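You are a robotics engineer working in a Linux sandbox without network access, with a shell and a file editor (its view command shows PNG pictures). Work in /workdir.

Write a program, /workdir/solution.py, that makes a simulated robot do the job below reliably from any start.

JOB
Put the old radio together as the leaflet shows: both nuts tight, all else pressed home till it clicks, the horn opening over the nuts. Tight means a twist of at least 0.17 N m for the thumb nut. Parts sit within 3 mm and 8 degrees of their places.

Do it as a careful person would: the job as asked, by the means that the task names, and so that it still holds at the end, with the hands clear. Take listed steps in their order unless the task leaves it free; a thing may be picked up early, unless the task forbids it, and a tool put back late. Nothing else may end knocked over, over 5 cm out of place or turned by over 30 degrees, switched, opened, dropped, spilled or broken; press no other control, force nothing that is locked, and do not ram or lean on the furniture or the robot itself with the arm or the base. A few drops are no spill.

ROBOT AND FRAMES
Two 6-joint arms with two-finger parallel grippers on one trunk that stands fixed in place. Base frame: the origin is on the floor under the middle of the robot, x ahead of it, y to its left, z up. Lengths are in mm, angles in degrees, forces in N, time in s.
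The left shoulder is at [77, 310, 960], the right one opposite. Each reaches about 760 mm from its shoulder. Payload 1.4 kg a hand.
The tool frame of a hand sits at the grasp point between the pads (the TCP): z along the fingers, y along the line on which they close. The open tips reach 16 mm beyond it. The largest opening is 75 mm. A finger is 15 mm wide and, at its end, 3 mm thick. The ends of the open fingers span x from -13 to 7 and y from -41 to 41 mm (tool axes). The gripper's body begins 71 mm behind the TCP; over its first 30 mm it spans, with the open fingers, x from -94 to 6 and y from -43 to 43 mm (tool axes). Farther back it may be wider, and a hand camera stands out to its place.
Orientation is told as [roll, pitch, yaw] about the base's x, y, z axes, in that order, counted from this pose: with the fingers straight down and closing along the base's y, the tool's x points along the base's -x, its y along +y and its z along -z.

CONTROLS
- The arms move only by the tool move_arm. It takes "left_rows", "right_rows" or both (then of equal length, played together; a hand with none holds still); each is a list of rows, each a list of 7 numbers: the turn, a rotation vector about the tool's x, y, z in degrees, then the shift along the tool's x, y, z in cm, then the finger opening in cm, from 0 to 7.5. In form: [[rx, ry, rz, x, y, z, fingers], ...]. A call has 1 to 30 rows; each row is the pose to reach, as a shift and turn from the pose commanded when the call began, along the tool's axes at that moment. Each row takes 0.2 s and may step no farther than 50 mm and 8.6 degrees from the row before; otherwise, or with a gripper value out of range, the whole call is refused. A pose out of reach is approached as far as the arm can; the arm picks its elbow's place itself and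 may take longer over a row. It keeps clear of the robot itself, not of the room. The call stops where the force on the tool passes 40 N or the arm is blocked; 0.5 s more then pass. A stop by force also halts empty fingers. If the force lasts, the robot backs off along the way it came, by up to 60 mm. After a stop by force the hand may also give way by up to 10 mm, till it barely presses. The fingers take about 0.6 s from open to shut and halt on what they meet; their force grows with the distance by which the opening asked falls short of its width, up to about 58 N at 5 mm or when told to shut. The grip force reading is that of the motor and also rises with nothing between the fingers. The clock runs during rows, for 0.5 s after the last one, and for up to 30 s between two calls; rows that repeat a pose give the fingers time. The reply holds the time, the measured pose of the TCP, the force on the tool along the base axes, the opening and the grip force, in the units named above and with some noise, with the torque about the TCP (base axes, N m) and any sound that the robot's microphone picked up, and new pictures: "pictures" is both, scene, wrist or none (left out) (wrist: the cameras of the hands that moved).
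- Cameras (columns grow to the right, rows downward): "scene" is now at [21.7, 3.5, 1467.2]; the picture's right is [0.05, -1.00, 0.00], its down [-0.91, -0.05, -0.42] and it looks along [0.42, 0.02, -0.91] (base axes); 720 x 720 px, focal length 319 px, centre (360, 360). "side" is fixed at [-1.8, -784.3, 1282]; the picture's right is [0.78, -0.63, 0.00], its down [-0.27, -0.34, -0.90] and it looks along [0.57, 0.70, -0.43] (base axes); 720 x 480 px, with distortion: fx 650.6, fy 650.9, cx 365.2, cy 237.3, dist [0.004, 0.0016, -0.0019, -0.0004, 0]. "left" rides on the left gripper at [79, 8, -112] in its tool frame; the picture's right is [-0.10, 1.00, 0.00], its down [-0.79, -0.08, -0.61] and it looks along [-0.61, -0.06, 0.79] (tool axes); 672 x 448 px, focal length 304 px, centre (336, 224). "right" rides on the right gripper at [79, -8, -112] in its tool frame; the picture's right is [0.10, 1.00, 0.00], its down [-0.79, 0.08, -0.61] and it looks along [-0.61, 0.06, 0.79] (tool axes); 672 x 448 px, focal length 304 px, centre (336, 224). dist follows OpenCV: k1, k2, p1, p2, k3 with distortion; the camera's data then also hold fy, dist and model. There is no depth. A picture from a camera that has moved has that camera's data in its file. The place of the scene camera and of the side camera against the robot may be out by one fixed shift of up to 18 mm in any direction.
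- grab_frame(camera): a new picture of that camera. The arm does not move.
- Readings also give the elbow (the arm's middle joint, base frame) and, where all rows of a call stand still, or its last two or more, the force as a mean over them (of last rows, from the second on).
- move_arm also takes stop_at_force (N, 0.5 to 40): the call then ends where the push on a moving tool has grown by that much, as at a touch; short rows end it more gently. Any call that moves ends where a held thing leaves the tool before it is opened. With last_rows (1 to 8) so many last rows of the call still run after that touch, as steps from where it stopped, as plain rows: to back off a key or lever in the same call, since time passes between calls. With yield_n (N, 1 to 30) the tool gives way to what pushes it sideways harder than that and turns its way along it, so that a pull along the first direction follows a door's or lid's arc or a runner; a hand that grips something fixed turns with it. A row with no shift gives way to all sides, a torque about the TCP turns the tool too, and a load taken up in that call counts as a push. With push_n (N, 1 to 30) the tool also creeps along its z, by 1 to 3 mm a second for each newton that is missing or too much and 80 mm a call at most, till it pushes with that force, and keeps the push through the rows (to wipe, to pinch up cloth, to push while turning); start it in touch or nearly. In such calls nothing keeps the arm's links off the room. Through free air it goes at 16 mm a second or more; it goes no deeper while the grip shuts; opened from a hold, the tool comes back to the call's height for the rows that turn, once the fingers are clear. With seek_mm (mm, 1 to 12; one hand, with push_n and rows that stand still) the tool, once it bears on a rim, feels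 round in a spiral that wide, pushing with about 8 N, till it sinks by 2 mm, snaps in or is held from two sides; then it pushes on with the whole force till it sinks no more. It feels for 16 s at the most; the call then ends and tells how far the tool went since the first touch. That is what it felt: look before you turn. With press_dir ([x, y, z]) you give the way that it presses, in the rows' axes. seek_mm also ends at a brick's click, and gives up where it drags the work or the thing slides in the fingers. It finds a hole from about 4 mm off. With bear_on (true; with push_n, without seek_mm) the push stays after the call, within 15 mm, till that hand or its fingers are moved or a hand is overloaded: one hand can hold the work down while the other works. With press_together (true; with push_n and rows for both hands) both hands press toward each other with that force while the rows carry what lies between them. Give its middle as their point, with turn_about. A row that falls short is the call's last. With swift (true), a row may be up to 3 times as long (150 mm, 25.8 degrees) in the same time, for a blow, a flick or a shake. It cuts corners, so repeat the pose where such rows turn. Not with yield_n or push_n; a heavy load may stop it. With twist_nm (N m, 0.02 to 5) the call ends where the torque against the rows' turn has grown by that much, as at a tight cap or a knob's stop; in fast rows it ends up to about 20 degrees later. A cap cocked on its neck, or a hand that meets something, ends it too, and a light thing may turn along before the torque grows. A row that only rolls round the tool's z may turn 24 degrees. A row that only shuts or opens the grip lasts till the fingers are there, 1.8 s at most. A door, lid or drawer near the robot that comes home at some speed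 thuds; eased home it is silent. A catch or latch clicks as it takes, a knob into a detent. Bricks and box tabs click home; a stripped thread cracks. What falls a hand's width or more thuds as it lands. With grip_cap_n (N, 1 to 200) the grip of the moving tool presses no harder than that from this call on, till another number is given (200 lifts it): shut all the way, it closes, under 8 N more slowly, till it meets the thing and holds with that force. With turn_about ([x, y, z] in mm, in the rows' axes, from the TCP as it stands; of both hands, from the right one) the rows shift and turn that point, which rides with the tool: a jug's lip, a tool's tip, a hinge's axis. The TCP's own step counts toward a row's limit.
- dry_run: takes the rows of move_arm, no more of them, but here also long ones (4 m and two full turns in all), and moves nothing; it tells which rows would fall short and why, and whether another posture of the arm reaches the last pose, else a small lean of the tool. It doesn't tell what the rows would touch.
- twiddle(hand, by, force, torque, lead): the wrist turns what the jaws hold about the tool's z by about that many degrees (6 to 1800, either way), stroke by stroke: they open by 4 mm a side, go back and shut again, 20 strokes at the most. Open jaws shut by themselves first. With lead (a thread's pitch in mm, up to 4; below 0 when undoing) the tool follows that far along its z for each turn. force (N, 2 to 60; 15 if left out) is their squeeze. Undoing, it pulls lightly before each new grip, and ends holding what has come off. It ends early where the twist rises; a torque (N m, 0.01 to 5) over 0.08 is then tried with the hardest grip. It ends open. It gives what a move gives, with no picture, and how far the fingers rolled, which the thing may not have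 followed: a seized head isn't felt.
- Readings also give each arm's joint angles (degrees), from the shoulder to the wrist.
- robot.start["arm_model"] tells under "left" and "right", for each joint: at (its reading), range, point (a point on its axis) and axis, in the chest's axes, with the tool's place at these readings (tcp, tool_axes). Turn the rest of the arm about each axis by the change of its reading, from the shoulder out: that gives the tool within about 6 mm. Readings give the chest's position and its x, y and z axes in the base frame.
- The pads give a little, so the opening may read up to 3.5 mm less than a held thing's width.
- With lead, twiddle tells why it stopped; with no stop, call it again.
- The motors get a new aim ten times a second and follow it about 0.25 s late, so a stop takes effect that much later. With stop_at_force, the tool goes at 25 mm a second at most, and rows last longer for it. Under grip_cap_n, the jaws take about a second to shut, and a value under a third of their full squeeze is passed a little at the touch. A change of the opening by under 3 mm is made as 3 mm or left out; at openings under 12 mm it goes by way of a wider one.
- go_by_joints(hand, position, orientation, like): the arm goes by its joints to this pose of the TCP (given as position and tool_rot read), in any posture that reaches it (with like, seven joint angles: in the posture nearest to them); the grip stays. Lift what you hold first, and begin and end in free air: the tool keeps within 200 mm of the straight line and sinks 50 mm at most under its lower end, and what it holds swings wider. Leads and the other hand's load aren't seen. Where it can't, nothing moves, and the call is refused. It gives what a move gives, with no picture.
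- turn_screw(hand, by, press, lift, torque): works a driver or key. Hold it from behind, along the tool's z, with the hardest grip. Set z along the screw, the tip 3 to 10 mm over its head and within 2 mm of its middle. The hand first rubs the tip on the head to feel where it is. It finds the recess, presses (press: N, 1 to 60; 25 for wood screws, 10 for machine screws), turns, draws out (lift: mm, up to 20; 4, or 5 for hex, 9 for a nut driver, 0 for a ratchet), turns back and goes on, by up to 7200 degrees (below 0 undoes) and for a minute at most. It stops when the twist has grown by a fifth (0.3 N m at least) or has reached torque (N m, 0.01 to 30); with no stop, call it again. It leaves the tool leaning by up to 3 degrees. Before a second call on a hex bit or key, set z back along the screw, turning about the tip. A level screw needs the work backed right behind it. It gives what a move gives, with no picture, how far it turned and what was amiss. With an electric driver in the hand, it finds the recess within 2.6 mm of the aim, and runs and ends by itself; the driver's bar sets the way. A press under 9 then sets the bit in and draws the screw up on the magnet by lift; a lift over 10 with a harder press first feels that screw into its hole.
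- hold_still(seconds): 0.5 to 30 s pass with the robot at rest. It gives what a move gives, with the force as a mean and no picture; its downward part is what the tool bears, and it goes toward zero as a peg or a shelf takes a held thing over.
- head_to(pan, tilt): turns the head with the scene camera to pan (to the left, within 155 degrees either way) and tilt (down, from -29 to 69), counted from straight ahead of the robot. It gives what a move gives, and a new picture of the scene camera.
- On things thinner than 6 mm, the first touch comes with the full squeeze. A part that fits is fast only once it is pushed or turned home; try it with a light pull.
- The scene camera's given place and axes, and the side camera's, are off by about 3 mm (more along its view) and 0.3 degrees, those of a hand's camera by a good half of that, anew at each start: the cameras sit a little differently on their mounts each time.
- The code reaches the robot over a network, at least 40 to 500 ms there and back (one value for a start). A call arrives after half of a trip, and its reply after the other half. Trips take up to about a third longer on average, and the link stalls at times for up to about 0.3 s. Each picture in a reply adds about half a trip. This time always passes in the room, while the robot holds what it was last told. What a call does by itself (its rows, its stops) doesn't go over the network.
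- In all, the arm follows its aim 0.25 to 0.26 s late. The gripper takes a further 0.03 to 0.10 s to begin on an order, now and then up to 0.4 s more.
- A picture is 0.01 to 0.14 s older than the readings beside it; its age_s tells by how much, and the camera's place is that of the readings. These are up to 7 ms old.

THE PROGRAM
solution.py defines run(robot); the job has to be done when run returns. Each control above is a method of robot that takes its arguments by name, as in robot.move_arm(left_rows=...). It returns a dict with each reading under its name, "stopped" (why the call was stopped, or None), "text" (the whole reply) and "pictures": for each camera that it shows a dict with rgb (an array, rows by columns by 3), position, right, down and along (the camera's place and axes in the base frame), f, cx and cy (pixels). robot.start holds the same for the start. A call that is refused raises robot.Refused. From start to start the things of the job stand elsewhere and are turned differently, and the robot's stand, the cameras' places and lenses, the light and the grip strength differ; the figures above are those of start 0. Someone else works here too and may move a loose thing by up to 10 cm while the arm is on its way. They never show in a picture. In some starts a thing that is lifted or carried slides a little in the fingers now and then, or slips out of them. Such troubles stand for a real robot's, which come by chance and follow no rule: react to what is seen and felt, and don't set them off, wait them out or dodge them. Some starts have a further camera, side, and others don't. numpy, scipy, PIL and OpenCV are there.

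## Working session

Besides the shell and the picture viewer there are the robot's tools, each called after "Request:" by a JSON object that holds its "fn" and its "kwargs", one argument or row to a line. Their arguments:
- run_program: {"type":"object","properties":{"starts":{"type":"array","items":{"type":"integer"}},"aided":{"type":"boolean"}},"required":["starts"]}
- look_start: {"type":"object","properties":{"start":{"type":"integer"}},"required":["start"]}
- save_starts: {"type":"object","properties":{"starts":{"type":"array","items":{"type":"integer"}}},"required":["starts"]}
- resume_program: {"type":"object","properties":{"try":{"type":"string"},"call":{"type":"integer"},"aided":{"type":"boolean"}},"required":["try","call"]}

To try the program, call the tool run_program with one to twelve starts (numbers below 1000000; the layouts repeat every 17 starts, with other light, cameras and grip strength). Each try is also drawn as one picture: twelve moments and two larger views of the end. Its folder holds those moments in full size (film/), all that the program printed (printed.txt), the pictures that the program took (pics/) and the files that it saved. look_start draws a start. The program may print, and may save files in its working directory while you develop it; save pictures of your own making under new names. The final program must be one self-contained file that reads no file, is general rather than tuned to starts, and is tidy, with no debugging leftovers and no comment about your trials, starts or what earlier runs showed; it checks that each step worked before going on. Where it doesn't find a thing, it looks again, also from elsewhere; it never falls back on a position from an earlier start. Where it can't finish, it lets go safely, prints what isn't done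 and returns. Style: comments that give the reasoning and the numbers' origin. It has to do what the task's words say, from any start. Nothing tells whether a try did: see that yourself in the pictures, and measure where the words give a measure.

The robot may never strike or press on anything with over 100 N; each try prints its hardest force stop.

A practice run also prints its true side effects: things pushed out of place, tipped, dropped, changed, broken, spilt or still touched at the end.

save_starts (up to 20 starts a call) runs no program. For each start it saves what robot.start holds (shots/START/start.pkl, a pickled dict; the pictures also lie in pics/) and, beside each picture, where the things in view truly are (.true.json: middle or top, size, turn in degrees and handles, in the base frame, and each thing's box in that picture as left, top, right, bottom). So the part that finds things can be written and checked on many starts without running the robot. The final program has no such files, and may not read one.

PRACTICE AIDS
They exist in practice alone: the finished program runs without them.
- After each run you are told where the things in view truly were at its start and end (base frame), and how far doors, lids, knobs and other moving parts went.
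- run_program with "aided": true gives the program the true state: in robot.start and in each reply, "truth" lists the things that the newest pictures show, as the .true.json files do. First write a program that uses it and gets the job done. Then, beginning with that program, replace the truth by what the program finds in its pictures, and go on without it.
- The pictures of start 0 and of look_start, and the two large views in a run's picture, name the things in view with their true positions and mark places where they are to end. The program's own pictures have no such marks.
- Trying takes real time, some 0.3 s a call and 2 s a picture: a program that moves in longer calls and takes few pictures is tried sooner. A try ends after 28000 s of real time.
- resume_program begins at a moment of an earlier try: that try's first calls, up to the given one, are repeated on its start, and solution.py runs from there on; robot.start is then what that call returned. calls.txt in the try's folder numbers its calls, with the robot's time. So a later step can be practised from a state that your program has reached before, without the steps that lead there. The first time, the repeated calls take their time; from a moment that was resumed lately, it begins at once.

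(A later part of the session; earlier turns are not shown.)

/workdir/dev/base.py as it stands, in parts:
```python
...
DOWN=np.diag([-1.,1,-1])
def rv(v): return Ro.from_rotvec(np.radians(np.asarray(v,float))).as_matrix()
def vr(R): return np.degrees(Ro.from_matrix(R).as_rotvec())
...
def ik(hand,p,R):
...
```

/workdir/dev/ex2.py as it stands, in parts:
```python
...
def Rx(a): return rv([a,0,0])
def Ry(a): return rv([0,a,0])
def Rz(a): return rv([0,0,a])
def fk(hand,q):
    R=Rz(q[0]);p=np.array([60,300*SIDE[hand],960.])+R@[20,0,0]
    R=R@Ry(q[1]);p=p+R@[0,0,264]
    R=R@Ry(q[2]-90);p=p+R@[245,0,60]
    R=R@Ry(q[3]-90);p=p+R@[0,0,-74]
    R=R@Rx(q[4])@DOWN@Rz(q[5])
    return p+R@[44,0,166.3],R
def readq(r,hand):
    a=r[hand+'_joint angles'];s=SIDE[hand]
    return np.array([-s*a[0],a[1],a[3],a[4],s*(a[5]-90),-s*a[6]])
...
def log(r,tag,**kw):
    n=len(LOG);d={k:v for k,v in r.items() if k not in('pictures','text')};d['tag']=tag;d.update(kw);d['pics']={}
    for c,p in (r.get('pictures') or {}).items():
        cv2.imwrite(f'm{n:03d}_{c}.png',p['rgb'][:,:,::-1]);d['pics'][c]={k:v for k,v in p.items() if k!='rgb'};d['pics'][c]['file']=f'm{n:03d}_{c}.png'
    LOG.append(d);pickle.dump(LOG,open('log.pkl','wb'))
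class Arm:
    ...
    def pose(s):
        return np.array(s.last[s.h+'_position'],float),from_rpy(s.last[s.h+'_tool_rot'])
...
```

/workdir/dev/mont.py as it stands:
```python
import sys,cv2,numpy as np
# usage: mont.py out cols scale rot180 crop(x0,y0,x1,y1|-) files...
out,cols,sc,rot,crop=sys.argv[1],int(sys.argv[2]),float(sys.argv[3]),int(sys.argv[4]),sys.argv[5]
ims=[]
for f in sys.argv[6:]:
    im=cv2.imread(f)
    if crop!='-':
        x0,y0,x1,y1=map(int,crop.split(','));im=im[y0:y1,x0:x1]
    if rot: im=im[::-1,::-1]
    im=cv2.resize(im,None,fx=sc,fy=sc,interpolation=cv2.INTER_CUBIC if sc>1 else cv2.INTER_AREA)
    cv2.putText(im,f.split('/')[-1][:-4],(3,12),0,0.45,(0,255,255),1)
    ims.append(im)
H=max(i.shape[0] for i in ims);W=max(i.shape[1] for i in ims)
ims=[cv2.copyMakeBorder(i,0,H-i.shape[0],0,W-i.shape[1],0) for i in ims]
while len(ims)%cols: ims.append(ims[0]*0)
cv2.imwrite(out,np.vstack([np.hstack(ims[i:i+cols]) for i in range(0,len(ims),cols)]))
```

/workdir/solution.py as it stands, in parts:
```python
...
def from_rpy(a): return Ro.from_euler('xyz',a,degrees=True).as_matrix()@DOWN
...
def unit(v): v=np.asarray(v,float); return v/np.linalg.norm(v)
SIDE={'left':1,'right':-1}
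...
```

```bash
cd /workdir; ls runs; tail -n2 runs/*_start1[035]/printed.txt
```

```text
002_start16
003_start16
004_start10
004_start13
004_start15
==> runs/004_start10/printed.txt <==
real 148.27035784721375

==> runs/004_start13/printed.txt <==
Refused: 7.51 is not a number from 0 to 7.5

==> runs/004_start15/printed.txt <==
real 137.08011531829834
```

```bash
cd /workdir; cat > dev/tools.py <<'E'
import sys,glob,pickle,cv2,numpy as np
sys.path.insert(0,'/workdir/dev')
def loadlog(d):
    L=pickle.load(open(d+'/log.pkl','rb'))
    for e in L:
        for c,p in e['pics'].items(): p['path']=d+'/'+p['file']
    return L
def rgb(p): return cv2.imread(p['path'])[:,:,::-1].copy()
def camRt(p):
    R=np.array([p['right'],p['down'],p['along']]).T
    u,_,vt=np.linalg.svd(R)
    return u@vt,np.array(p['position'],float)
def proj(p,X,R=None,t=None):
    if R is None: R,t=camRt(p)
    Y=(np.asarray(X,float)-t)@R
    return Y[...,:2]/Y[...,2:]*p['f']+[p['cx'],p['cy']]
E
python3 - <<'E'
import sys;sys.path.insert(0,'dev')
from tools import *
L=loadlog('runs/004_start10')
e=[e for e in L if e['tag']=='head'][0];p=e['pics']['scene'];im=rgb(p)
y,x=np.meshgrid(np.arange(600,-600,-1.),np.arange(750,250,-1.))
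out=[]
for z in (800,748):
    uv=proj(p,np.stack([x,y,x*0+z],-1)).astype(np.float32)
    out.append(cv2.remap(im,uv[...,0],uv[...,1],cv2.INTER_CUBIC))
cv2.imwrite('v/a.png',np.vstack(out)[:,:,::-1])
print([ (i,e['tag'],list(e['pics'])) for i,e in enumerate(L)][:16])
E
```

```text
[(0, 'start', ['scene', 'right', 'left', 'side']), (1, '', []), (2, '', []), (3, 'head', ['scene']), (4, 'gap', []), (5, 'gap', ['left']), (6, 'gap', ['left']), (7, 'gap', []), (8, '', []), (9, 'view', ['scene', 'left']), (10, 'view', ['left']), (11, 'view', ['left']), (12, 'view', ['left']), (13, '', []), (14, 'again', ['left']), (15, '', [])]
```

View /workdir/v/a.png

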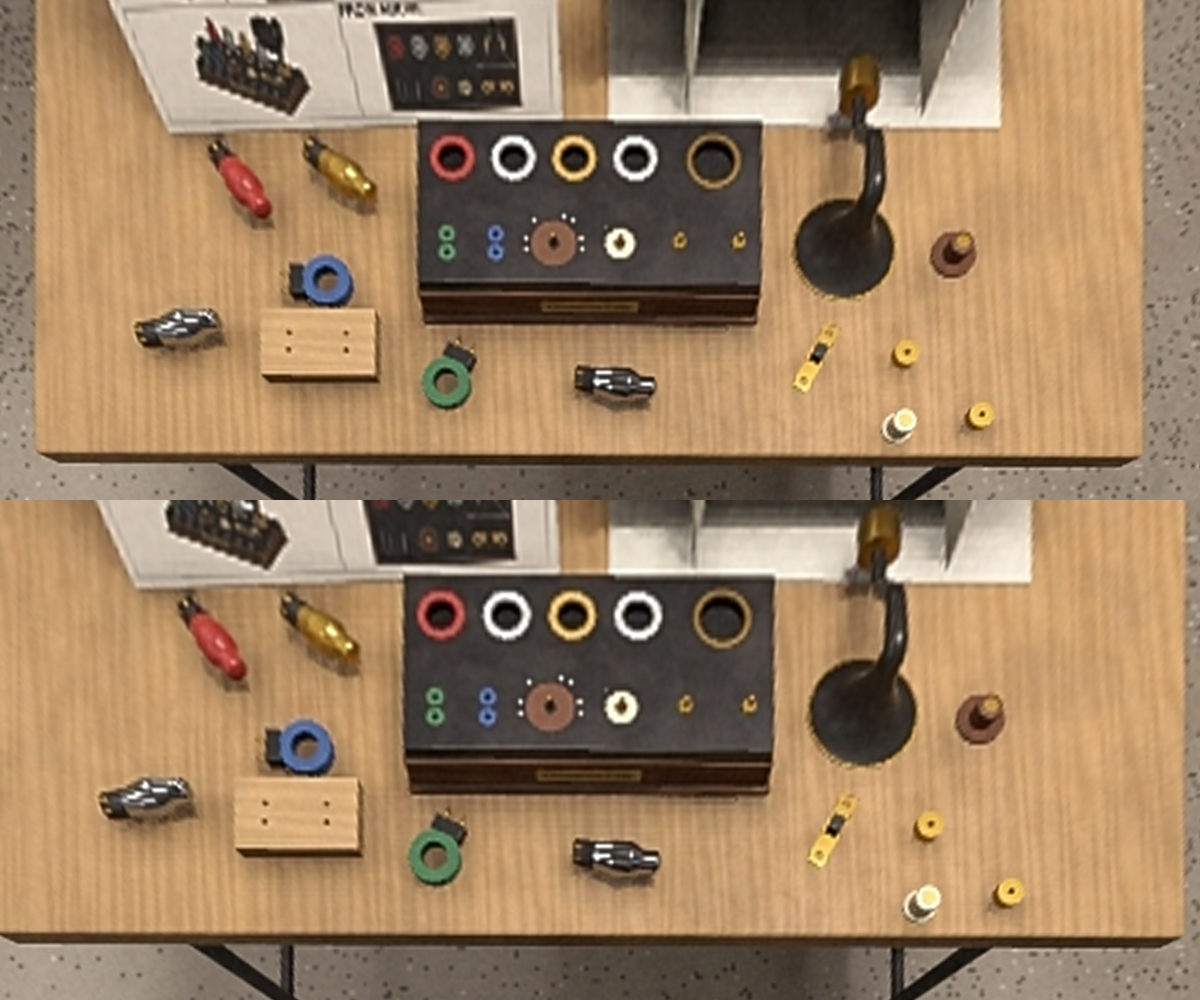

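```bash
cd /workdir; python3 - <<'E'
import sys;sys.path.insert(0,'dev')
from tools import *
L=loadlog('runs/004_start10')
ims=[]
for i in (10,5,6):
    im=rgb(L[i]['pics']['left']).astype(np.float32)/255
    print(L[i]['left_finger_gap'])
    im=(im**0.55*255).astype(np.uint8)[150:448,40:640]
    im=cv2.resize(im,None,fx=2,fy=2,interpolation=cv2.INTER_CUBIC)
    for u in range(50,640,50): cv2.line(im,((u-40)*2,0),((u-40)*2,8),(255,255,0));cv2.putText(im,str(u),((u-40)*2-12,22),0,.45,(255,255,0))
    for v in range(175,448,25): cv2.line(im,(0,(v-150)*2),(8,(v-150)*2),(255,255,0));cv2.putText(im,str(v),(10,(v-150)*2+4),0,.45,(255,255,0))
    ims.append(im)
cv2.imwrite('v/a.png',np.vstack(ims)[:,:,::-1])
E
```

```text
74.7
37.0
0.0
```

View /workdir/v/a.png

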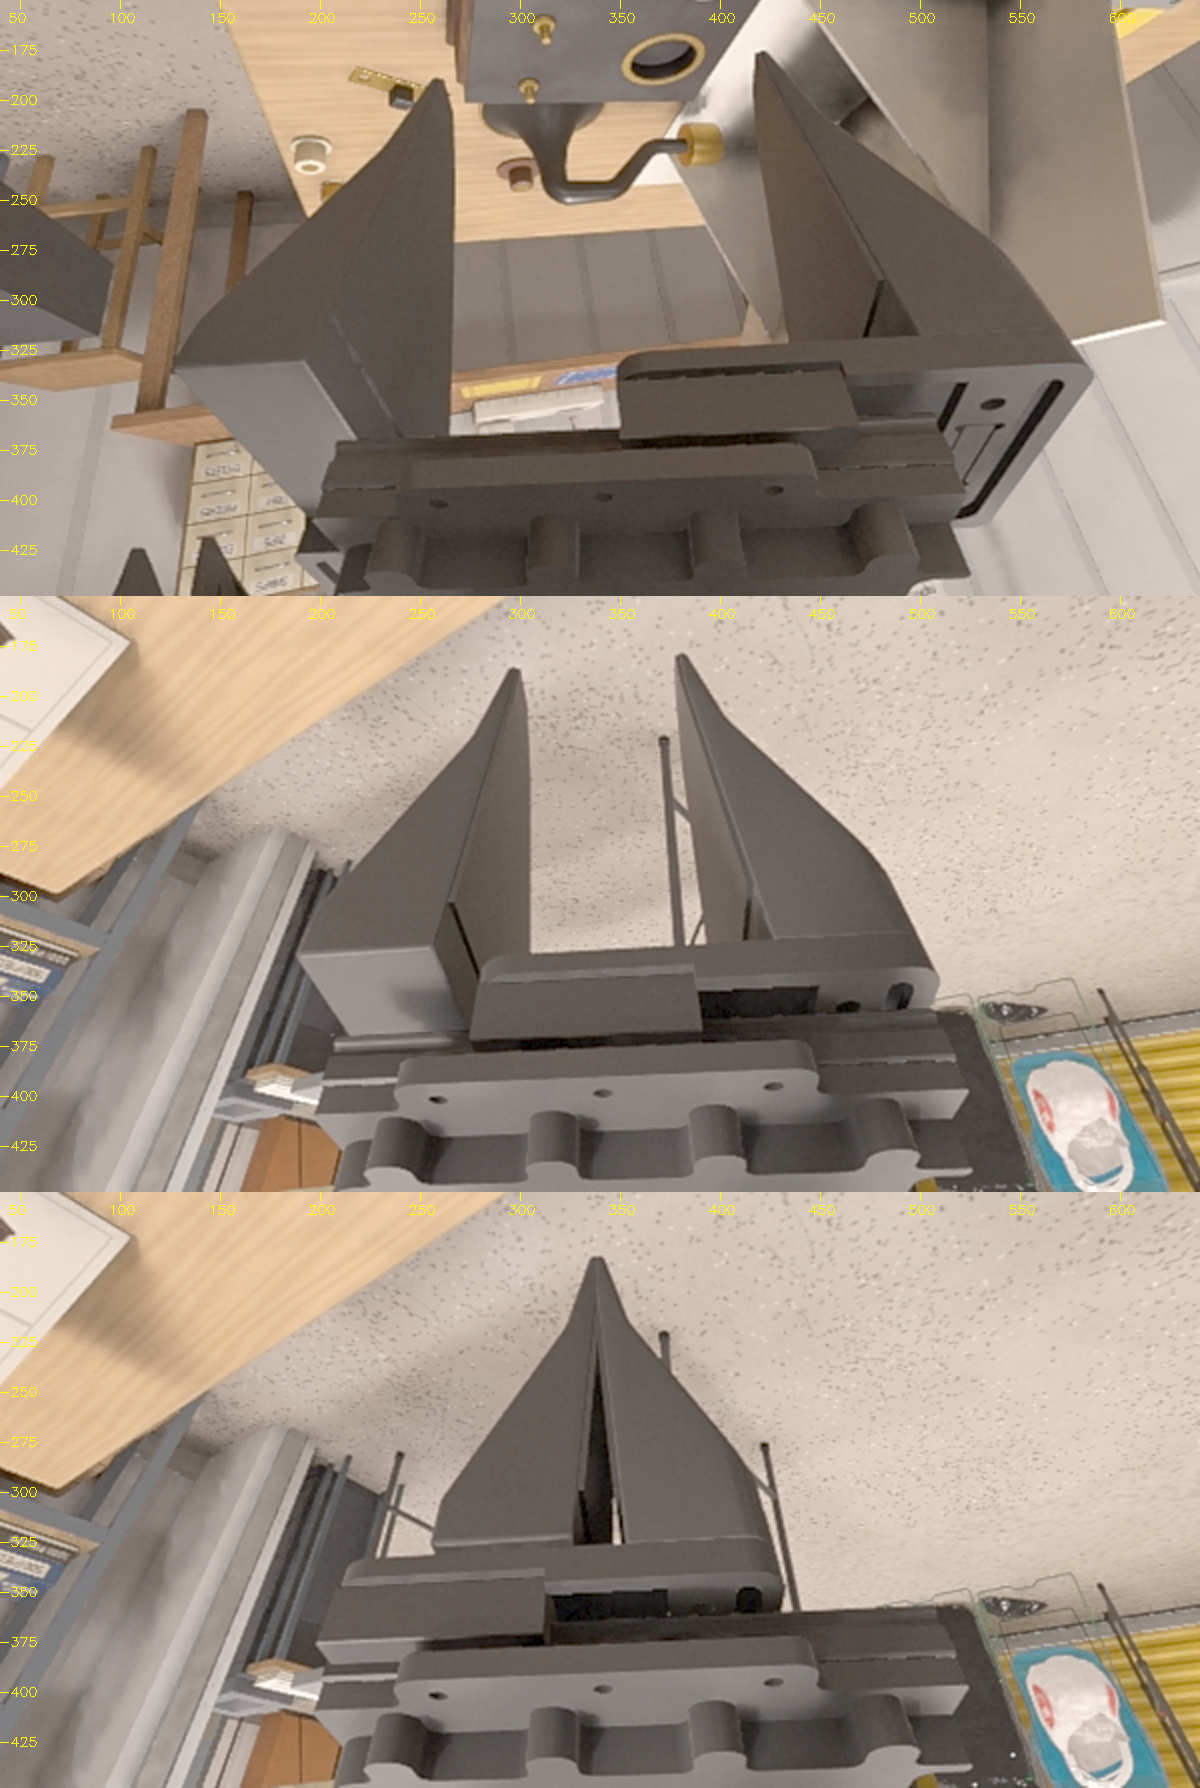

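```bash
cd /workdir; python3 - <<'E'
import sys;sys.path.insert(0,'dev')
from tools import *
from solution import *
L=loadlog('runs/004_start10')
for h in SIDE:
  A=[]
  for e in L:
    if h in e['pics']:
        R,t=camRt(e['pics'][h]);Rt=from_rpy(e[h+'_tool_rot']);A.append(np.r_[Rt.T@(t-e[h+'_position']),(Rt.T@R).T.ravel()])
  with np.printoptions(precision=4): print(h,np.mean(A,0),np.std(A,0))
  if h=='left': M=np.mean(A,0)
c=M[:3];Rc=M[3:].reshape(3,3).T
def ray(u,v): return Rc@np.array([(u-335.5)/304.4,(v-223.5)/304.4,1])
def tri(s,obs):
    A=np.zeros((3,3));b=np.zeros(3)
    for g,(u,v) in obs:
        d=unit(ray(u,v));o=c-np.array([0,s*g/2,0]);P=np.eye(3)-np.outer(d,d);A+=P;b+=P@o
    return np.linalg.solve(A,b)
print('tipL',tri(-1,[(74.7,(259,190)),(37,(297.5,186)),(0,(337,182.5))]))
print('knee',tri(-1,[(74.7,(229,229)),(37,(276,221)),(0,(321.5,217.5))]))
print('outer base',tri(-1,[(74.7,(128,333)),(37,(190,330))]))
print('inner base',tri(-1,[(74.7,(191.5,330.5)),(37,(256.5,325.5)),(0,(326.5,322.5))]))
print('tipR',tri(1,[(74.7,(421,176)),(37,(381,179)),(0,(340,182.5))]))
print('outerR',tri(1,[(74.7,(586,336)),(37,(509,340)),(0,(431,344))]))
print('midR',tri(1,[(74.7,(540,273.5)),(37,(477.5,279))]))
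print('carriage end',tri(1,[(74.7,(349,335)),(37,(281,339)),(0,(211,343))]))
for uv in [(259,190),(263,198),(266.5,207.5),(266.5,250),(266,300),(265,365),(243,225),(225,268),(207,308)]:
    d=ray(*uv);print(uv,c+d*(-37.35-c[1])/d[1])
for uv in [(421,176),(417,195),(424,260),(430,315),(437,210),(460,250),(481,290)]:
    d=ray(*uv);print(uv,c+d*(37.35-c[1])/d[1])
E
python3 dev/mont.py v/a.png 3 0.9 0 110,60,620,460 $(ls runs/004_start10/m*_scene.png | tail -n +3 | head -9)
```

```text
left [  79.1177    7.3583 -113.0752   -0.098     0.9952    0.0004   -0.7868   -0.0773   -0.6124   -0.6094   -0.0603    0.7906] [0.4988 0.3927 0.2073 0.0005 0.0001 0.0007 0.0004 0.0006 0.0005 0.0004 0.0007 0.0004]
right [  80.126    -8.341  -111.7297    0.0969    0.9953    0.0004   -0.7869    0.0768   -0.6123   -0.6095    0.0591    0.7906] [0.536  0.4191 0.2744 0.0005 0.     0.0007 0.0004 0.0006 0.0005 0.0005 0.0006 0.0004]
tipL [ 7.1  0.9 11.4]
knee [  8.6  -4.9 -17.9]
outer base [  5.3 -23.8 -62.2]
inner base [  9.1  -2.2 -64.9]
tipR [ 7.3  2.5 10.9]
outerR [  6.3  24.5 -71.1]
midR [  3.7  25.7 -48.7]
carriage end [  6.9 -33.3 -67.8]
(259, 190) [  5.3 -37.4  14. ]
(263, 198) [ -0.8 -37.4  16.3]
(266.5, 207.5) [ -7.5 -37.4  17.4]
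(266.5, 250) [-21.1 -37.4  -0.5]
(266, 300) [-35.2 -37.4 -20.4]
(265, 365) [-51.2 -37.4 -43.9]
(243, 225) [  7.3 -37.4 -16.1]
(225, 268) [  8.  -37.3 -40.7]
(207, 308) [  9.1 -37.4 -57.8]
(421, 176) [12.4 37.4  1.9]
(417, 195) [ 0.1 37.4  6.1]
(424, 260) [-20.8  37.4 -15.2]
(430, 315) [-37.5  37.4 -32.4]
(437, 210) [ 12.9  37.4 -23.9]
(460, 250) [ 15.8  37.4 -48. ]
(481, 290) [ 16.8  37.4 -63.6]
```

View /workdir/v/a.png

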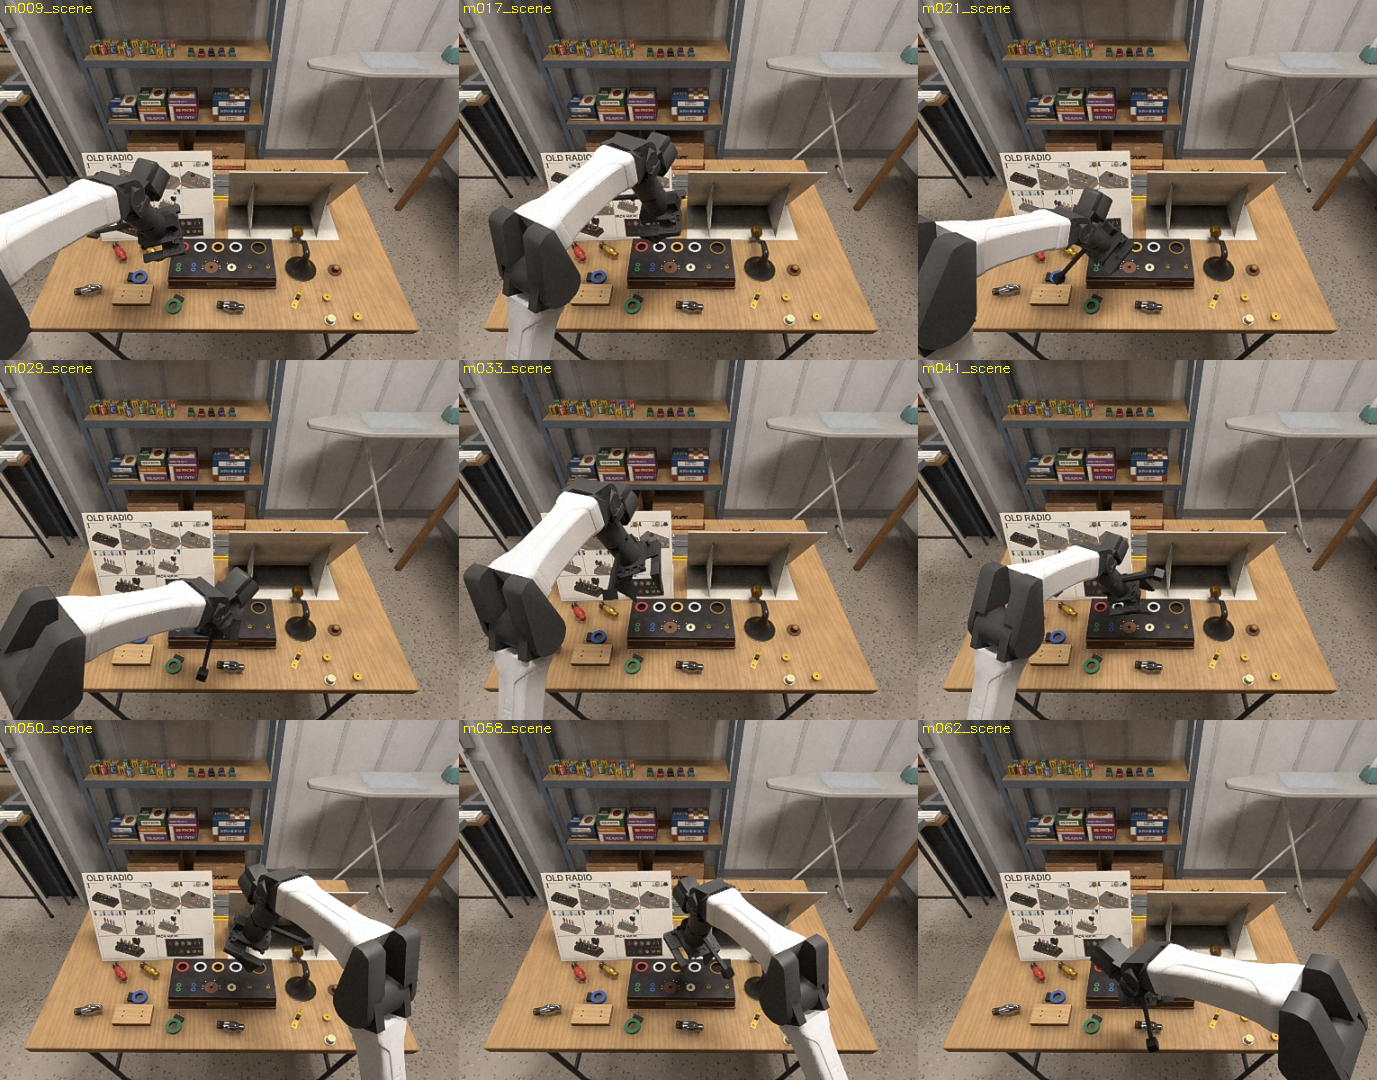

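```bash
cd /workdir
cat > dev/cabfit.py <<'E'
import sys;sys.path.insert(0,'/workdir/dev')
from tools import *
exec(open('/workdir/dev/base.py').read().split("if __name__")[0]);exec(open('/workdir/dev/ex2.py').read())
from scipy.optimize import least_squares
CH={'red':[1,-.7,-.3],'white':[.3,.3,.4],'gold':[.7,.3,-1],'green':[-1,1,0],'blue':[-1,0,1],'brown':[1,-.5,-.5],'cream':[.4,.4,.2]}
# x,y,r_out,r_in,colour
F=[[43.5,136,22,14,'red'],[43.5,76,22,14,'white'],[43.5,16,22,14,'gold'],[43.5,-44,22,14,'white'],[41,-122,26,20,'gold'],
   [-32,141,8,3,'green'],[-51,141,8,3,'green'],[-32,93,8,3,'blue'],[-51,93,8,3,'blue'],[-41,37,22,6,'brown'],[-41,-30,15,5,'cream']]
def hand_mask(cam_p,cam_R,f,gap,shape=(448,672)):
    m=np.zeros(shape,np.uint8);pcs=[]
    sec=lambda z,x0,t:[(x,y,z) for x in(x0,9) for y in(-1,t)]
    for s in(1,-1):
        for pc in (sec(16,-4,4)+sec(-18,-32,7),sec(-18,-32,7)+sec(-49,-58,27)+sec(-71,-80,27)):
            a=np.array(pc,float);a[:,1]=s*(a[:,1]+gap/2);pcs.append(a)
    pcs.append(np.array([(x,y,z) for x in(-94,9) for y in(-45,45) for z in(-62,-110)],float))
    for a in pcs:
        Y=(a-cam_p)@cam_R;uv=Y[:,:2]/Y[:,2:]*f+[336,224]
        cv2.fillConvexPoly(m,cv2.convexHull(uv.astype(np.int32)),1)
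    return cv2.dilate(m,np.ones((9,9)))==0
def samp(im,uv):
    sh=uv.shape[:-1];u=uv.reshape(-1,2).astype(np.float32);n=len(u);pad=-n%1000
    u=np.vstack([u,np.zeros((pad,2),np.float32)]).reshape(-1,1000,2)
    o=cv2.remap(im,u,None,cv2.INTER_LINEAR,borderMode=cv2.BORDER_CONSTANT)
    return o.reshape(n+pad,-1)[:n].reshape(*sh,-1)
def pts(F,n=40,inner=False):
    P=[];T=[];C=[];I=[]
    for i,(x,y,r,ri,c) in enumerate(F):
        k=int(max(16,r*n/22));a=np.arange(k)*2*np.pi/k;d=np.c_[np.cos(a),np.sin(a),0*a]
        P.append([x,y,0]+r*d);T.append(d);C+=[CH[c]]*k;I+=[i]*k
    return np.vstack(P),np.vstack(T),np.array(C),np.array(I)
def pj(p,Y): return Y[...,:2]/Y[...,2:]*p['f']+[p['cx']-.5,p['cy']-.5]
def measure(p,im,free,R,t,F,L):
    P,D,C,I=pts(F);Y=(P-t)@R;uv=pj(p,Y)
    m=np.cross(Y,np.cross([0,0,1],D)@R);m*=np.sign((m*(D@R)).sum(1))[:,None];n=m[:,:2]/np.linalg.norm(m[:,:2],axis=1)[:,None]
    s=np.arange(-L-1,L+1.1,.5);Q=uv[:,None]+s[None,:,None]*n[:,None]
    v=(samp(im,Q)*C[:,None]).sum(2);g=v[:,:-2]-v[:,2:];s=s[1:-1]
    ok=samp(free,Q).min(1)[:,0]>.99;ok&=Y[:,2]>20
    k=np.clip(g.argmax(1),1,len(s)-2);r=np.arange(len(k));gm=g[r,k]
    w=np.clip(g-gm[:,None]*.5,0,None)*(np.abs(s[None]-s[k][:,None])<=2);off=(w*s).sum(1)/(w.sum(1)+1e-9)
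    vis=ok.copy();ok&=(gm>4)&(np.abs(off)<L)
    return P[ok],D[ok],I[ok],(uv+off[:,None]*n)[ok],n[ok],vis.sum()
def fit(p,im,free,R,t,F,coarse=True):
    if coarse:
        P,D,C,I=pts(F,16);A=(P-2.5*D-t)@R;B=(P+3*D-t)@R
        g=np.arange(-7,7.1,.7);W=np.array([[a,b,c] for a in g for b in g for c in(-6,-4,-2,0,2,4,6)]);Rs=rv(W)
        ims=cv2.GaussianBlur(im,(0,0),1.5)
        a=pj(p,A@Rs);b=pj(p,B@Rs)
        sc=np.clip(((samp(ims,a)-samp(ims,b))*C).sum(2),-25,25)*(samp(free,a)*samp(free,b))[...,0]
        R=R@Rs[sc.sum(1).argmax()]
    ims=cv2.GaussianBlur(im,(0,0),.7)
    for L in(6,4,3,2,2):
        P,D,I,uv,n,nv=measure(p,ims,free,R,t,F,L)
        if len(P)<30: return None
        f=lambda x:np.r_[((pj(p,(P-t-x[3:])@(R@rv(x[:3])))-uv)*n).sum(1),x*.05]
        o=least_squares(f,np.zeros(6),loss='cauchy',f_scale=L/5);R=R@rv(o.x[:3]);t=t+o.x[3:]
    good=np.abs(o.fun[:-6])<.7
    return dict(R=R,t=t,obs=(P,D,I,uv,n),n=good.sum(),frac=good.sum()/nv,rms=np.median(np.abs(o.fun[:-6])),nf=len(set(I[good])))
def views(d,cab):
    out=[]
    for i,e in enumerate(loadlog(d)):
        if e['tag'] not in('view','again'): continue
        h=e['hand'];p=e['pics'][h];R,t=camRt(p);Rt=from_rpy(e[h+'_tool_rot']);pt=np.array(e[h+'_position'])
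        free=hand_mask(Rt.T@(t-pt),Rt.T@R,p['f'],e[h+'_finger_gap']).astype(np.float32)
        out.append(dict(i=i,d=d,e=e,h=h,p=p,R0=R,t0=t-cab,free=free,cab=cab))
    return out
if __name__=='__main__':
    V=views('runs/004_start10',np.array([535,10,804.]))+views('runs/004_start15',np.array([535,60,804.]))
    for v in V: v['fit']=fit(v['p'],rgb(v['p']).astype(np.float32),v['free'],v['R0'],v['t0'],F)
    for it in range(3):
        G=[v for v in V if v['fit'] and v['fit']['nf']>=7 and v['fit']['frac']>.5]
        # alternate: model from all views with poses eliminated
        H=np.zeros((33,33));b=np.zeros(33)
        for v in G:
            f=v['fit'];P,D,I,uv,n=f['obs'];R,t=f['R'],f['t'];p=v['p']
            res=lambda P,x:((pj(p,(P-t-x[3:])@(R@rv(x[:3])))-uv)*n).sum(1)
            r=res(P,np.zeros(6));Jp=np.array([(res(P,e*1e-3)-r)*1e3 for e in np.eye(6)]).T
            Jm=np.zeros((len(r),33));k=np.arange(len(r))
            for j,dd in enumerate(([1,0,0],[0,1,0],D)): Jm[k,3*I+j]=(res(P+1e-3*np.array(dd),np.zeros(6))-r)*1e3
            w=1/np.sqrt(1+(r/.5)**2);Jp*=w[:,None];Jm*=w[:,None];r=r*w
            Q=np.linalg.qr(Jp)[0];Jm-=Q@(Q.T@Jm);H+=Jm.T@Jm;b-=Jm.T@r
        dx=np.linalg.solve(H+np.eye(33),b).reshape(11,3)
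        for f,d in zip(F,dx): f[0]+=d[0];f[1]+=d[1];f[2]+=d[2]
        print(len(G),np.median([v['fit']['rms'] for v in G]))
        for v in V:
            if v['fit']: v['fit']=fit(v['p'],rgb(v['p']).astype(np.float32),v['free'],v['fit']['R'],v['fit']['t'],F,False)
    for f in F: print(np.round(f[:3],2).tolist(),f[4])
    for v in V:
        f=v['fit'];v.pop('free')
        if f and v['i']%3==0: print(v['i'],v['h'],f['nf'],round(f['frac'],2),round(f['rms'],2),vr(f['R']@v['R0'].T),f['t']-v['t0'])
    pickle.dump((V,F),open('dev/cab.pkl','wb'))
E
time python3 dev/cabfit.py
```

```text
103 0.3597075040094238
103 0.1288269712682093
103 0.11937700904826742
[43.06, 136.38, 21.35] red
[43.14, 76.08, 21.34] white
[43.23, 15.79, 21.41] gold
[43.31, -44.53, 21.37] white
[41.45, -122.0, 26.32] gold
[-32.18, 141.38, 7.64] green
[-50.36, 141.38, 7.63] green
[-32.13, 93.13, 7.66] blue
[-50.31, 93.13, 7.64] blue
[-41.15, 35.81, 22.18] brown
[-41.07, -29.53, 14.31] cream
9 left 11 0.95 0.12 [-1.4  1.8  4.1] [-9.6  5.6 -3.8]
12 left 8 1.0 0.12 [-0.7  1.4  4.2] [-8.9  7.7 -6.5]
18 left 9 1.0 0.11 [-0.4  1.8  4.4] [-8.7  3.1 -1.6]
21 left 11 0.94 0.14 [-1.5  2.3  3.6] [-7.5 -0.1 -2.3]
27 left 11 0.96 0.1 [-1.   3.   3.8] [-2.7 -2.1  4.1]
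30 left 11 0.99 0.16 [-1.6  1.4  3.4] [-0.8 -4.7 -0.2]
33 left 11 1.0 0.09 [-0.3  2.4  4.3] [-0.2 -3.7  5.6]
36 left 11 1.0 0.08 [-0.5  1.8  4.2] [ 7.  -3.8  3.9]
39 left 8 1.0 0.13 [-1.3  1.   3.8] [ 7.8 -3.1  1.8]
42 left 11 1.0 0.17 [-1.7 -0.7  3.5] [ 1.5 -4.1 -6.1]
51 right 11 1.0 0.09 [-1.2  1.5 -2. ] [-2.3  0.6  2.3]
57 right 11 0.97 0.14 [-1.1  2.4 -1.6] [-3.7 -1.   3.1]
60 right 11 1.0 0.13 [-0.8  2.  -2. ] [3.6 2.9 5.9]
63 right 11 1.0 0.15 [-0.8  0.7 -1.6] [3.8 2.3 0.3]
66 right 11 1.0 0.09 [-0.8  1.  -1.9] [5.3 2.9 1.2]
69 right 8 1.0 0.1 [-0.6  1.9 -1.9] [8.2 0.8 3.5]
72 right 9 0.99 0.1 [-1.   0.9 -1.7] [ 8.  -0.7 -2.7]
75 right 8 1.0 0.12 [-1.2  1.5 -2. ] [10.5 -2.8 -2.7]
81 right 10 1.0 0.15 [-0.9  0.8 -1.4] [ 4.7  0.6 -2.1]
9 left 11 1.0 0.08 [ 2.4  2.6 -2.1] [11.4  3.6  0.4]
12 left 10 0.99 0.09 [ 1.4  2.6 -2.2] [7.7 7.1 0.3]
18 left 10 0.97 0.15 [ 3.1  2.4 -2.2] [ 5.6 11.3 -1.1]
21 left 10 1.0 0.13 [ 2.9  3.  -1.9] [ 4.1 11.   1.5]
27 left 10 1.0 0.14 [ 2.2  2.8 -2. ] [ 1.2 10.5 -2.9]
30 left 10 1.0 0.14 [ 3.1  2.7 -2.1] [ 0.8  7.8 -6.7]
33 left 9 1.0 0.09 [ 2.2  2.8 -2. ] [ 0.6  4.3 -8.9]
36 left 8 1.0 0.07 [ 1.3  2.5 -2. ] [-0.5  3.  -4.4]
39 left 10 1.0 0.09 [ 0.7  1.9 -2. ] [ 2.4  0.2 -3. ]
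42 left 10 1.0 0.09 [ 0.2  1.8 -1.8] [3.1 5.7 1.1]
51 right 11 1.0 0.09 [-2.9  1.1  2.5] [14.  -3.4  1.2]
57 right 10 1.0 0.13 [-2.9  0.7  2.3] [14.2 -4.5 -0.6]
60 right 11 1.0 0.12 [-3.   0.5  1.8] [13.7 -6.1 -1. ]
63 right 11 0.98 0.14 [-2.6  0.6  1.9] [ 8.4 -7.8 -4.6]
66 right 10 1.0 0.1 [-3.7  0.9  2.1] [ 11.5 -10.3  -0.9]
69 right 11 0.99 0.15 [-4.   1.5  2. ] [  9.5 -13.   -0.4]
72 right 4 1.0 0.13 [-2.6  1.7  2.3] [  0.1  -4.9 -10.8]
75 right 11 1.0 0.1 [-2.4  0.7  2.2] [ 9.2 -5.3 -3. ]
81 right 11 0.98 0.14 [-1.7  0.6  1.9] [10.  -3.5 -5.3]
real	0m16.063s
user	0m16.179s
sys	0m0.853s
```

```bash
cd /workdir; cat > dev/kinfit.py <<'E'
import sys;sys.path.insert(0,'/workdir/dev')
from cabfit import *
np.set_printoptions(precision=2)
V,F=pickle.load(open('dev/cab.pkl','rb'))
V=[v for v in V if v['fit'] and v['fit']['nf']>=7 and v['fit']['frac']>.8]
def frames(hand,q):
    out=[]
    R=Rz(q[0]);p=np.array([60,300*SIDE[hand],960.]);out.append((p,np.array([0,0,1.])));p=p+R@[20,0,0]
    out.append((p,R[:,1]));R=R@Ry(q[1]);m1=p+R@[0,0,132];p=p+R@[0,0,264]
    out.append((p,R[:,1]));R=R@Ry(q[2]-90);m2=p+R@[122,0,54];p=p+R@[245,0,60]
    out.append((p,R[:,1]));R=R@Ry(q[3]-90);m3=p+R@[0,0,-55];p=p+R@[0,0,-74]
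    out.append((p,R[:,0]));R=R@Rx(q[4])@DOWN@Rz(q[5]);out.append((p,R[:,2]))
    return out,[(1,1.47,m1),(2,.98,m2),(3,.47,m3),(4,.4,p),(5,.6,p+R@[8,0,75])]
def grav(hand,q):
    J,M=frames(hand,q)
    return np.array([sum(a@np.cross((c-p)/1000,[0,0,-9.81*m]) for k,m,c in M if k>=j) for j,(p,a) in enumerate(J)])
for v in V:
    e=v['e'];h=v['h'];Rt=from_rpy(e[h+'_tool_rot']);pt=np.array(e[h+'_position'])
    v['qj']=readq(e,h);v['q']=ik(h,pt,Rt)[0];v['g']=grav(h,v['q']);v['s']=np.sign(e['qc']-e['q0'])
    R,t=camRt(v['p']);v['mR']=Rt.T@R;v['mt']=Rt.T@(t-pt)
    Rj=fk(h,v['qj']);v['mRj']=Rj[1].T@R;v['mtj']=Rj[1].T@(t-Rj[0])
keys=sorted(set((v['d'],v['h']) for v in V))
for k in keys:
    W=[v for v in V if (v['d'],v['h'])==k]
    print(k,len(W),'mount std',np.std([v['mt'] for v in W],0),np.std([v['mtj'] for v in W],0),'q-qj',np.std([v['q']-v['qj'] for v in W],0))
    mt=np.mean([v['mt'] for v in W],0);mR=Ro.from_matrix([v['mR'] for v in W]).mean().as_matrix()
    for v in W:
        R,t=camRt(v['p']);Rt=R@mR.T;v['q']=ik(v['h'],t-Rt@mt,Rt)[0];v['mt']=mt;v['mR']=mR
    print('  qc-q by sign',np.mean([(v['e']['qc']-v['q'])*v['s'] for v in W],0),np.std([(v['e']['qc']-v['q'])*v['s'] for v in W],0),np.mean([(v['e']['qc']-v['q']) for v in W],0))
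def res(x,use,ret=False):
    out=[];sc=1+x[0]/100;z=x[1]
    for n,k in enumerate(keys):
        a=x[2+n*30:2+n*30+30];r=[]
        for v in V:
            if (v['d'],v['h'])!=k: continue
            q=v['q']+a[:6]+use[0]*a[6:12]*v['g']+use[1]*a[12:18]*v['s']+use[2]*a[24:30]*np.tanh(v['g']/.1)
            p,R=fk(v['h'],q);t=p+R@(v['mt']+a[18:21]);R=R@v['mR']@rv(a[21:24])
            r.append(np.r_[vr(v['fit']['R']@R.T)*5,v['fit']['t']*sc+v['cab']+[0,0,z]-t])
        if ret: print(k,'rms',np.std(r,0)/[5,5,5,1,1,1],'\n off',a[:6],'comp',a[6:12],'\n back',a[12:18],'gsign',a[24:30],'mount',a[18:24])
        out+=list(np.ravel(r))+list(a[:18]*.05)+list(a[18:21]/2)+list(a[21:24]/.2)+list(a[24:]*.05)
    return np.array(out)
if __name__=='__main__':
  for use in([0,0,0],[1,0,0],[1,1,1]):
    o=least_squares(res,np.zeros(2+30*len(keys)),args=(use,),max_nfev=6);print(use,o.cost,o.x[:2]);res(o.x,use,True)
E
time python3 dev/kinfit.py
```

```text
('runs/004_start10', 'left') 26 mount std [0.44 0.32 0.22] [0.5  0.36 0.29] q-qj [0.03 0.06 0.09 0.07 0.04 0.04]
  qc-q by sign [0.01 0.25 0.25 0.25 0.38 0.33] [0.18 0.32 0.66 0.46 0.15 0.2 ] [ 0.12  0.18 -0.35  0.19 -0.01  0.12]
('runs/004_start10', 'right') 24 mount std [0.54 0.4  0.25] [0.5  0.36 0.33] q-qj [0.04 0.07 0.12 0.09 0.04 0.05]
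  qc-q by sign [ 0.03  0.17 -0.01  0.14  0.31  0.19] [0.14 0.38 0.75 0.43 0.14 0.15] [ 0.1  -0.12  0.19 -0.14 -0.05  0.11]
('runs/004_start15', 'left') 27 mount std [0.45 0.32 0.23] [0.49 0.36 0.32] q-qj [0.04 0.05 0.08 0.07 0.05 0.05]
  qc-q by sign [ 0.03  0.24 -0.02  0.23  0.31  0.3 ] [0.16 0.3  0.6  0.43 0.17 0.22] [-0.08 -0.07  0.14 -0.06  0.05 -0.12]
('runs/004_start15', 'right') 26 mount std [0.31 0.39 0.21] [0.34 0.46 0.28] q-qj [0.03 0.13 0.26 0.14 0.04 0.04]
  qc-q by sign [0.04 0.17 0.22 0.3  0.29 0.24] [0.17 0.58 1.13 1.   0.17 0.2 ] [-0.08 -0.07  0.04  0.2   0.14 -0.12]
[0, 0, 0] 671.3764334637957 [ 0.03 -7.21]
('runs/004_start10', 'left') rms [0.12 0.13 0.17 1.57 0.65 1.03] 
 off [ 0.71  0.31  1.36 -0.74 -0.35 -3.81] comp [ 0. -0. -0. -0. -0.  0.] 
 back [-0. -0. -0.  0.  0.  0.] gsign [ 0.  0. -0. -0. -0.  0.] mount [ 0.81 -1.01  0.03  0.06 -0.07 -0.02]
('runs/004_start10', 'right') rms [0.11 0.09 0.14 0.72 0.91 1.16] 
 off [-0.3   1.69 -0.82  0.9  -0.71  1.48] comp [ 0. -0.  0.  0. -0.  0.] 
 back [-0. -0.  0.  0. -0. -0.] gsign [ 0. -0. -0. -0. -0. -0.] mount [-1.86  1.81 -1.93  0.1   0.08  0.01]
('runs/004_start15', 'left') rms [0.11 0.13 0.15 1.15 1.33 1.85] 
 off [ 0.73  2.18 -1.7   2.4  -0.44  2.84] comp [-0. -0.  0. -0.  0. -0.] 
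 back [ 0.  0.  0.  0.  0. -0.] gsign [ 0. -0. -0. -0. -0. -0.] mount [ 1.92  0.29  3.56 -0.01 -0.04 -0.04]
('runs/004_start15', 'right') rms [0.26 0.66 0.14 2.45 1.41 3.38] 
 off [-0.5   2.08 -1.88  2.08 -0.45 -3.25] comp [ 0.  0.  0. -0. -0.  0.] 
 back [ 0. -0.  0.  0.  0.  0.] gsign [0. 0. 0. 0. 0. 0.] mount [-0.51 -3.    4.77  0.15 -0.09  0.01]
[1, 0, 0] 562.2495265096018 [-0.15 -7.  ]
('runs/004_start10', 'left') rms [0.1  0.15 0.18 1.46 0.57 0.99] 
 off [ 0.71  0.26  0.96 -0.63 -0.34 -3.81] comp [ 0.    0.01  0.05 -0.01  0.33  5.48] 
 back [ 0.  0. -0. -0. -0. -0.] gsign [ 0.  0.  0.  0.  0. -0.] mount [ 0.68 -1.03  0.65  0.06 -0.07 -0.03]
('runs/004_start10', 'right') rms [0.09 0.08 0.12 0.65 0.85 1.04] 
 off [-0.31  2.03 -5.01  1.02 -0.68  1.46] comp [ 0.   -0.03  0.75  0.13  0.77 -1.21] 
 back [-0.  0. -0.  0.  0. -0.] gsign [-0. -0.  0.  0.  0.  0.] mount [-1.99  1.81 -1.1   0.03  0.08  0.01]
('runs/004_start15', 'left') rms [0.14 0.12 0.14 0.96 1.3  1.36] 
 off [  0.73   2.49 -11.17   2.82  -0.48   2.86] comp [ 0.   -0.02  1.77 -0.92 -0.47 -6.03] 
 back [-0.  0. -0. -0. -0. -0.] gsign [-0.  0.  0. -0. -0.  0.] mount [ 1.62  0.36  3.56 -0.05 -0.03 -0.03]
('runs/004_start15', 'right') rms [0.3  0.57 0.12 1.97 1.22 3.41] 
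 off [-0.52  3.28  0.3   1.11 -0.44 -3.27] comp [ 0.   -0.1  -0.49  2.64  0.8  -2.33] 
 back [-0. -0. -0.  0.  0. -0.] gsign [0. 0. 0. 0. 0. 0.] mount [-0.58 -2.72  6.12  0.01 -0.11 -0.01]
[1, 1, 1] 491.8060917515847 [-0.1  -7.12]
('runs/004_start10', 'left') rms [0.07 0.15 0.15 1.42 0.58 0.93] 
 off [ 0.72  0.13  0.68 -2.22 -0.33 -3.79] comp [-0.    0.01 -0.01 -0.45 -1.57  0.02] 
 back [ 0.02 -0.08 -0.04 -0.04 -0.01 -0.08] gsign [0.   0.13 0.68 1.73 0.31 0.22] mount [ 0.77 -1.13  0.37  0.09 -0.1  -0.05]
('runs/004_start10', 'right') rms [0.09 0.07 0.09 0.53 0.77 1.  ] 
 off [-0.32  0.91 -1.76  0.58 -0.68  1.48] comp [-0.   -0.01  0.46 -0.08  0.05 -0.01] 
 back [ 0.04  0.03  0.12 -0.02  0.01 -0.06] gsign [-0.    0.91 -1.76  0.57  0.11 -0.12] mount [-1.81  1.74 -1.01  0.04  0.07  0.01]
('runs/004_start15', 'left') rms [0.13 0.11 0.12 1.05 1.28 1.28] 
 off [ 0.74  1.33 -4.53  2.6  -0.48  2.85] comp [-0.   -0.04  1.38 -0.97 -1.94 -0.08] 
 back [-0.02  0.02  0.07  0.   -0.06 -0.05] gsign [-0.    1.33 -4.53  0.17  0.22 -0.72] mount [ 1.66  0.36  3.23 -0.04 -0.02 -0.02]
('runs/004_start15', 'right') rms [0.28 0.48 0.1  1.8  1.14 3.36] 
 off [ -0.53   1.96   0.38 -11.08  -0.52  -3.26] comp [-0.   -0.16 -0.56  2.41 -0.15 -0.01] 
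 back [-0.03  0.12 -0.02  0.12 -0.   -0.06] gsign [ 0.    1.96  0.38 12.26  0.15 -0.21] mount [-0.5  -2.49  5.83  0.01 -0.02  0.06]
real	0m22.336s
user	0m24.113s
sys	0m0.056s
```

```bash
cd /workdir; cat > dev/kinfit2.py <<'E'
from kinfit import *
np.set_printoptions(precision=1)
def res2(a,W,ret=False):
    r=[]
    for v in W:
        q=v['q']+a[:6]+[0,a[15],a[16],a[17],a[18],0]*v['g']
        p,R=fk(v['h'],q);t=p+R@(v['mt']+a[6:9]);R=R@v['mR']@rv(a[9:12])
        r.append(np.r_[vr(v['fit']['R']@R.T)*5,v['fit']['t']+v['cab']+[0,0,-7]+a[12:15]-t])
    if ret: return np.array(r)
    return np.r_[np.ravel(r),a[6:9]/3,a[9:12]/.3,a[12:15]/10,a[15:]/5]
for k in keys:
    W=[v for v in V if (v['d'],v['h'])==k]
    o=least_squares(res2,np.zeros(19),args=(W,),loss='soft_l1',f_scale=.5);r=res2(o.x,W,True)
    print(k,np.round(o.x,2).tolist(),np.median(np.abs(r),0))
    if k[0][-1]=='5':
      for v,x in zip(W,r): print('  ',v['i'],v['e']['tag'][0],x,v['q'].round(),v['e']['qc']-v['q'],v['p']['age_s'])
E
cd dev; cd ..; PYTHONPATH=dev python3 dev/kinfit2.py | tail -n +9 | cut -c1-170
```

```text
Traceback (most recent call last):
  File "/workdir/dev/kinfit2.py", line 1, in <module>
    from kinfit import *
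  File "/workdir/dev/kinfit.py", line 2, in <module>
    from cabfit import *
  File "/workdir/dev/cabfit.py", line 2, in <module>
    from tools import *
  File "/workdir/dev/tools.py", line 1, in <module>
    import sys,glob,pickle,cv2,numpy as np
ModuleNotFoundError: No module named 'cv2'
```

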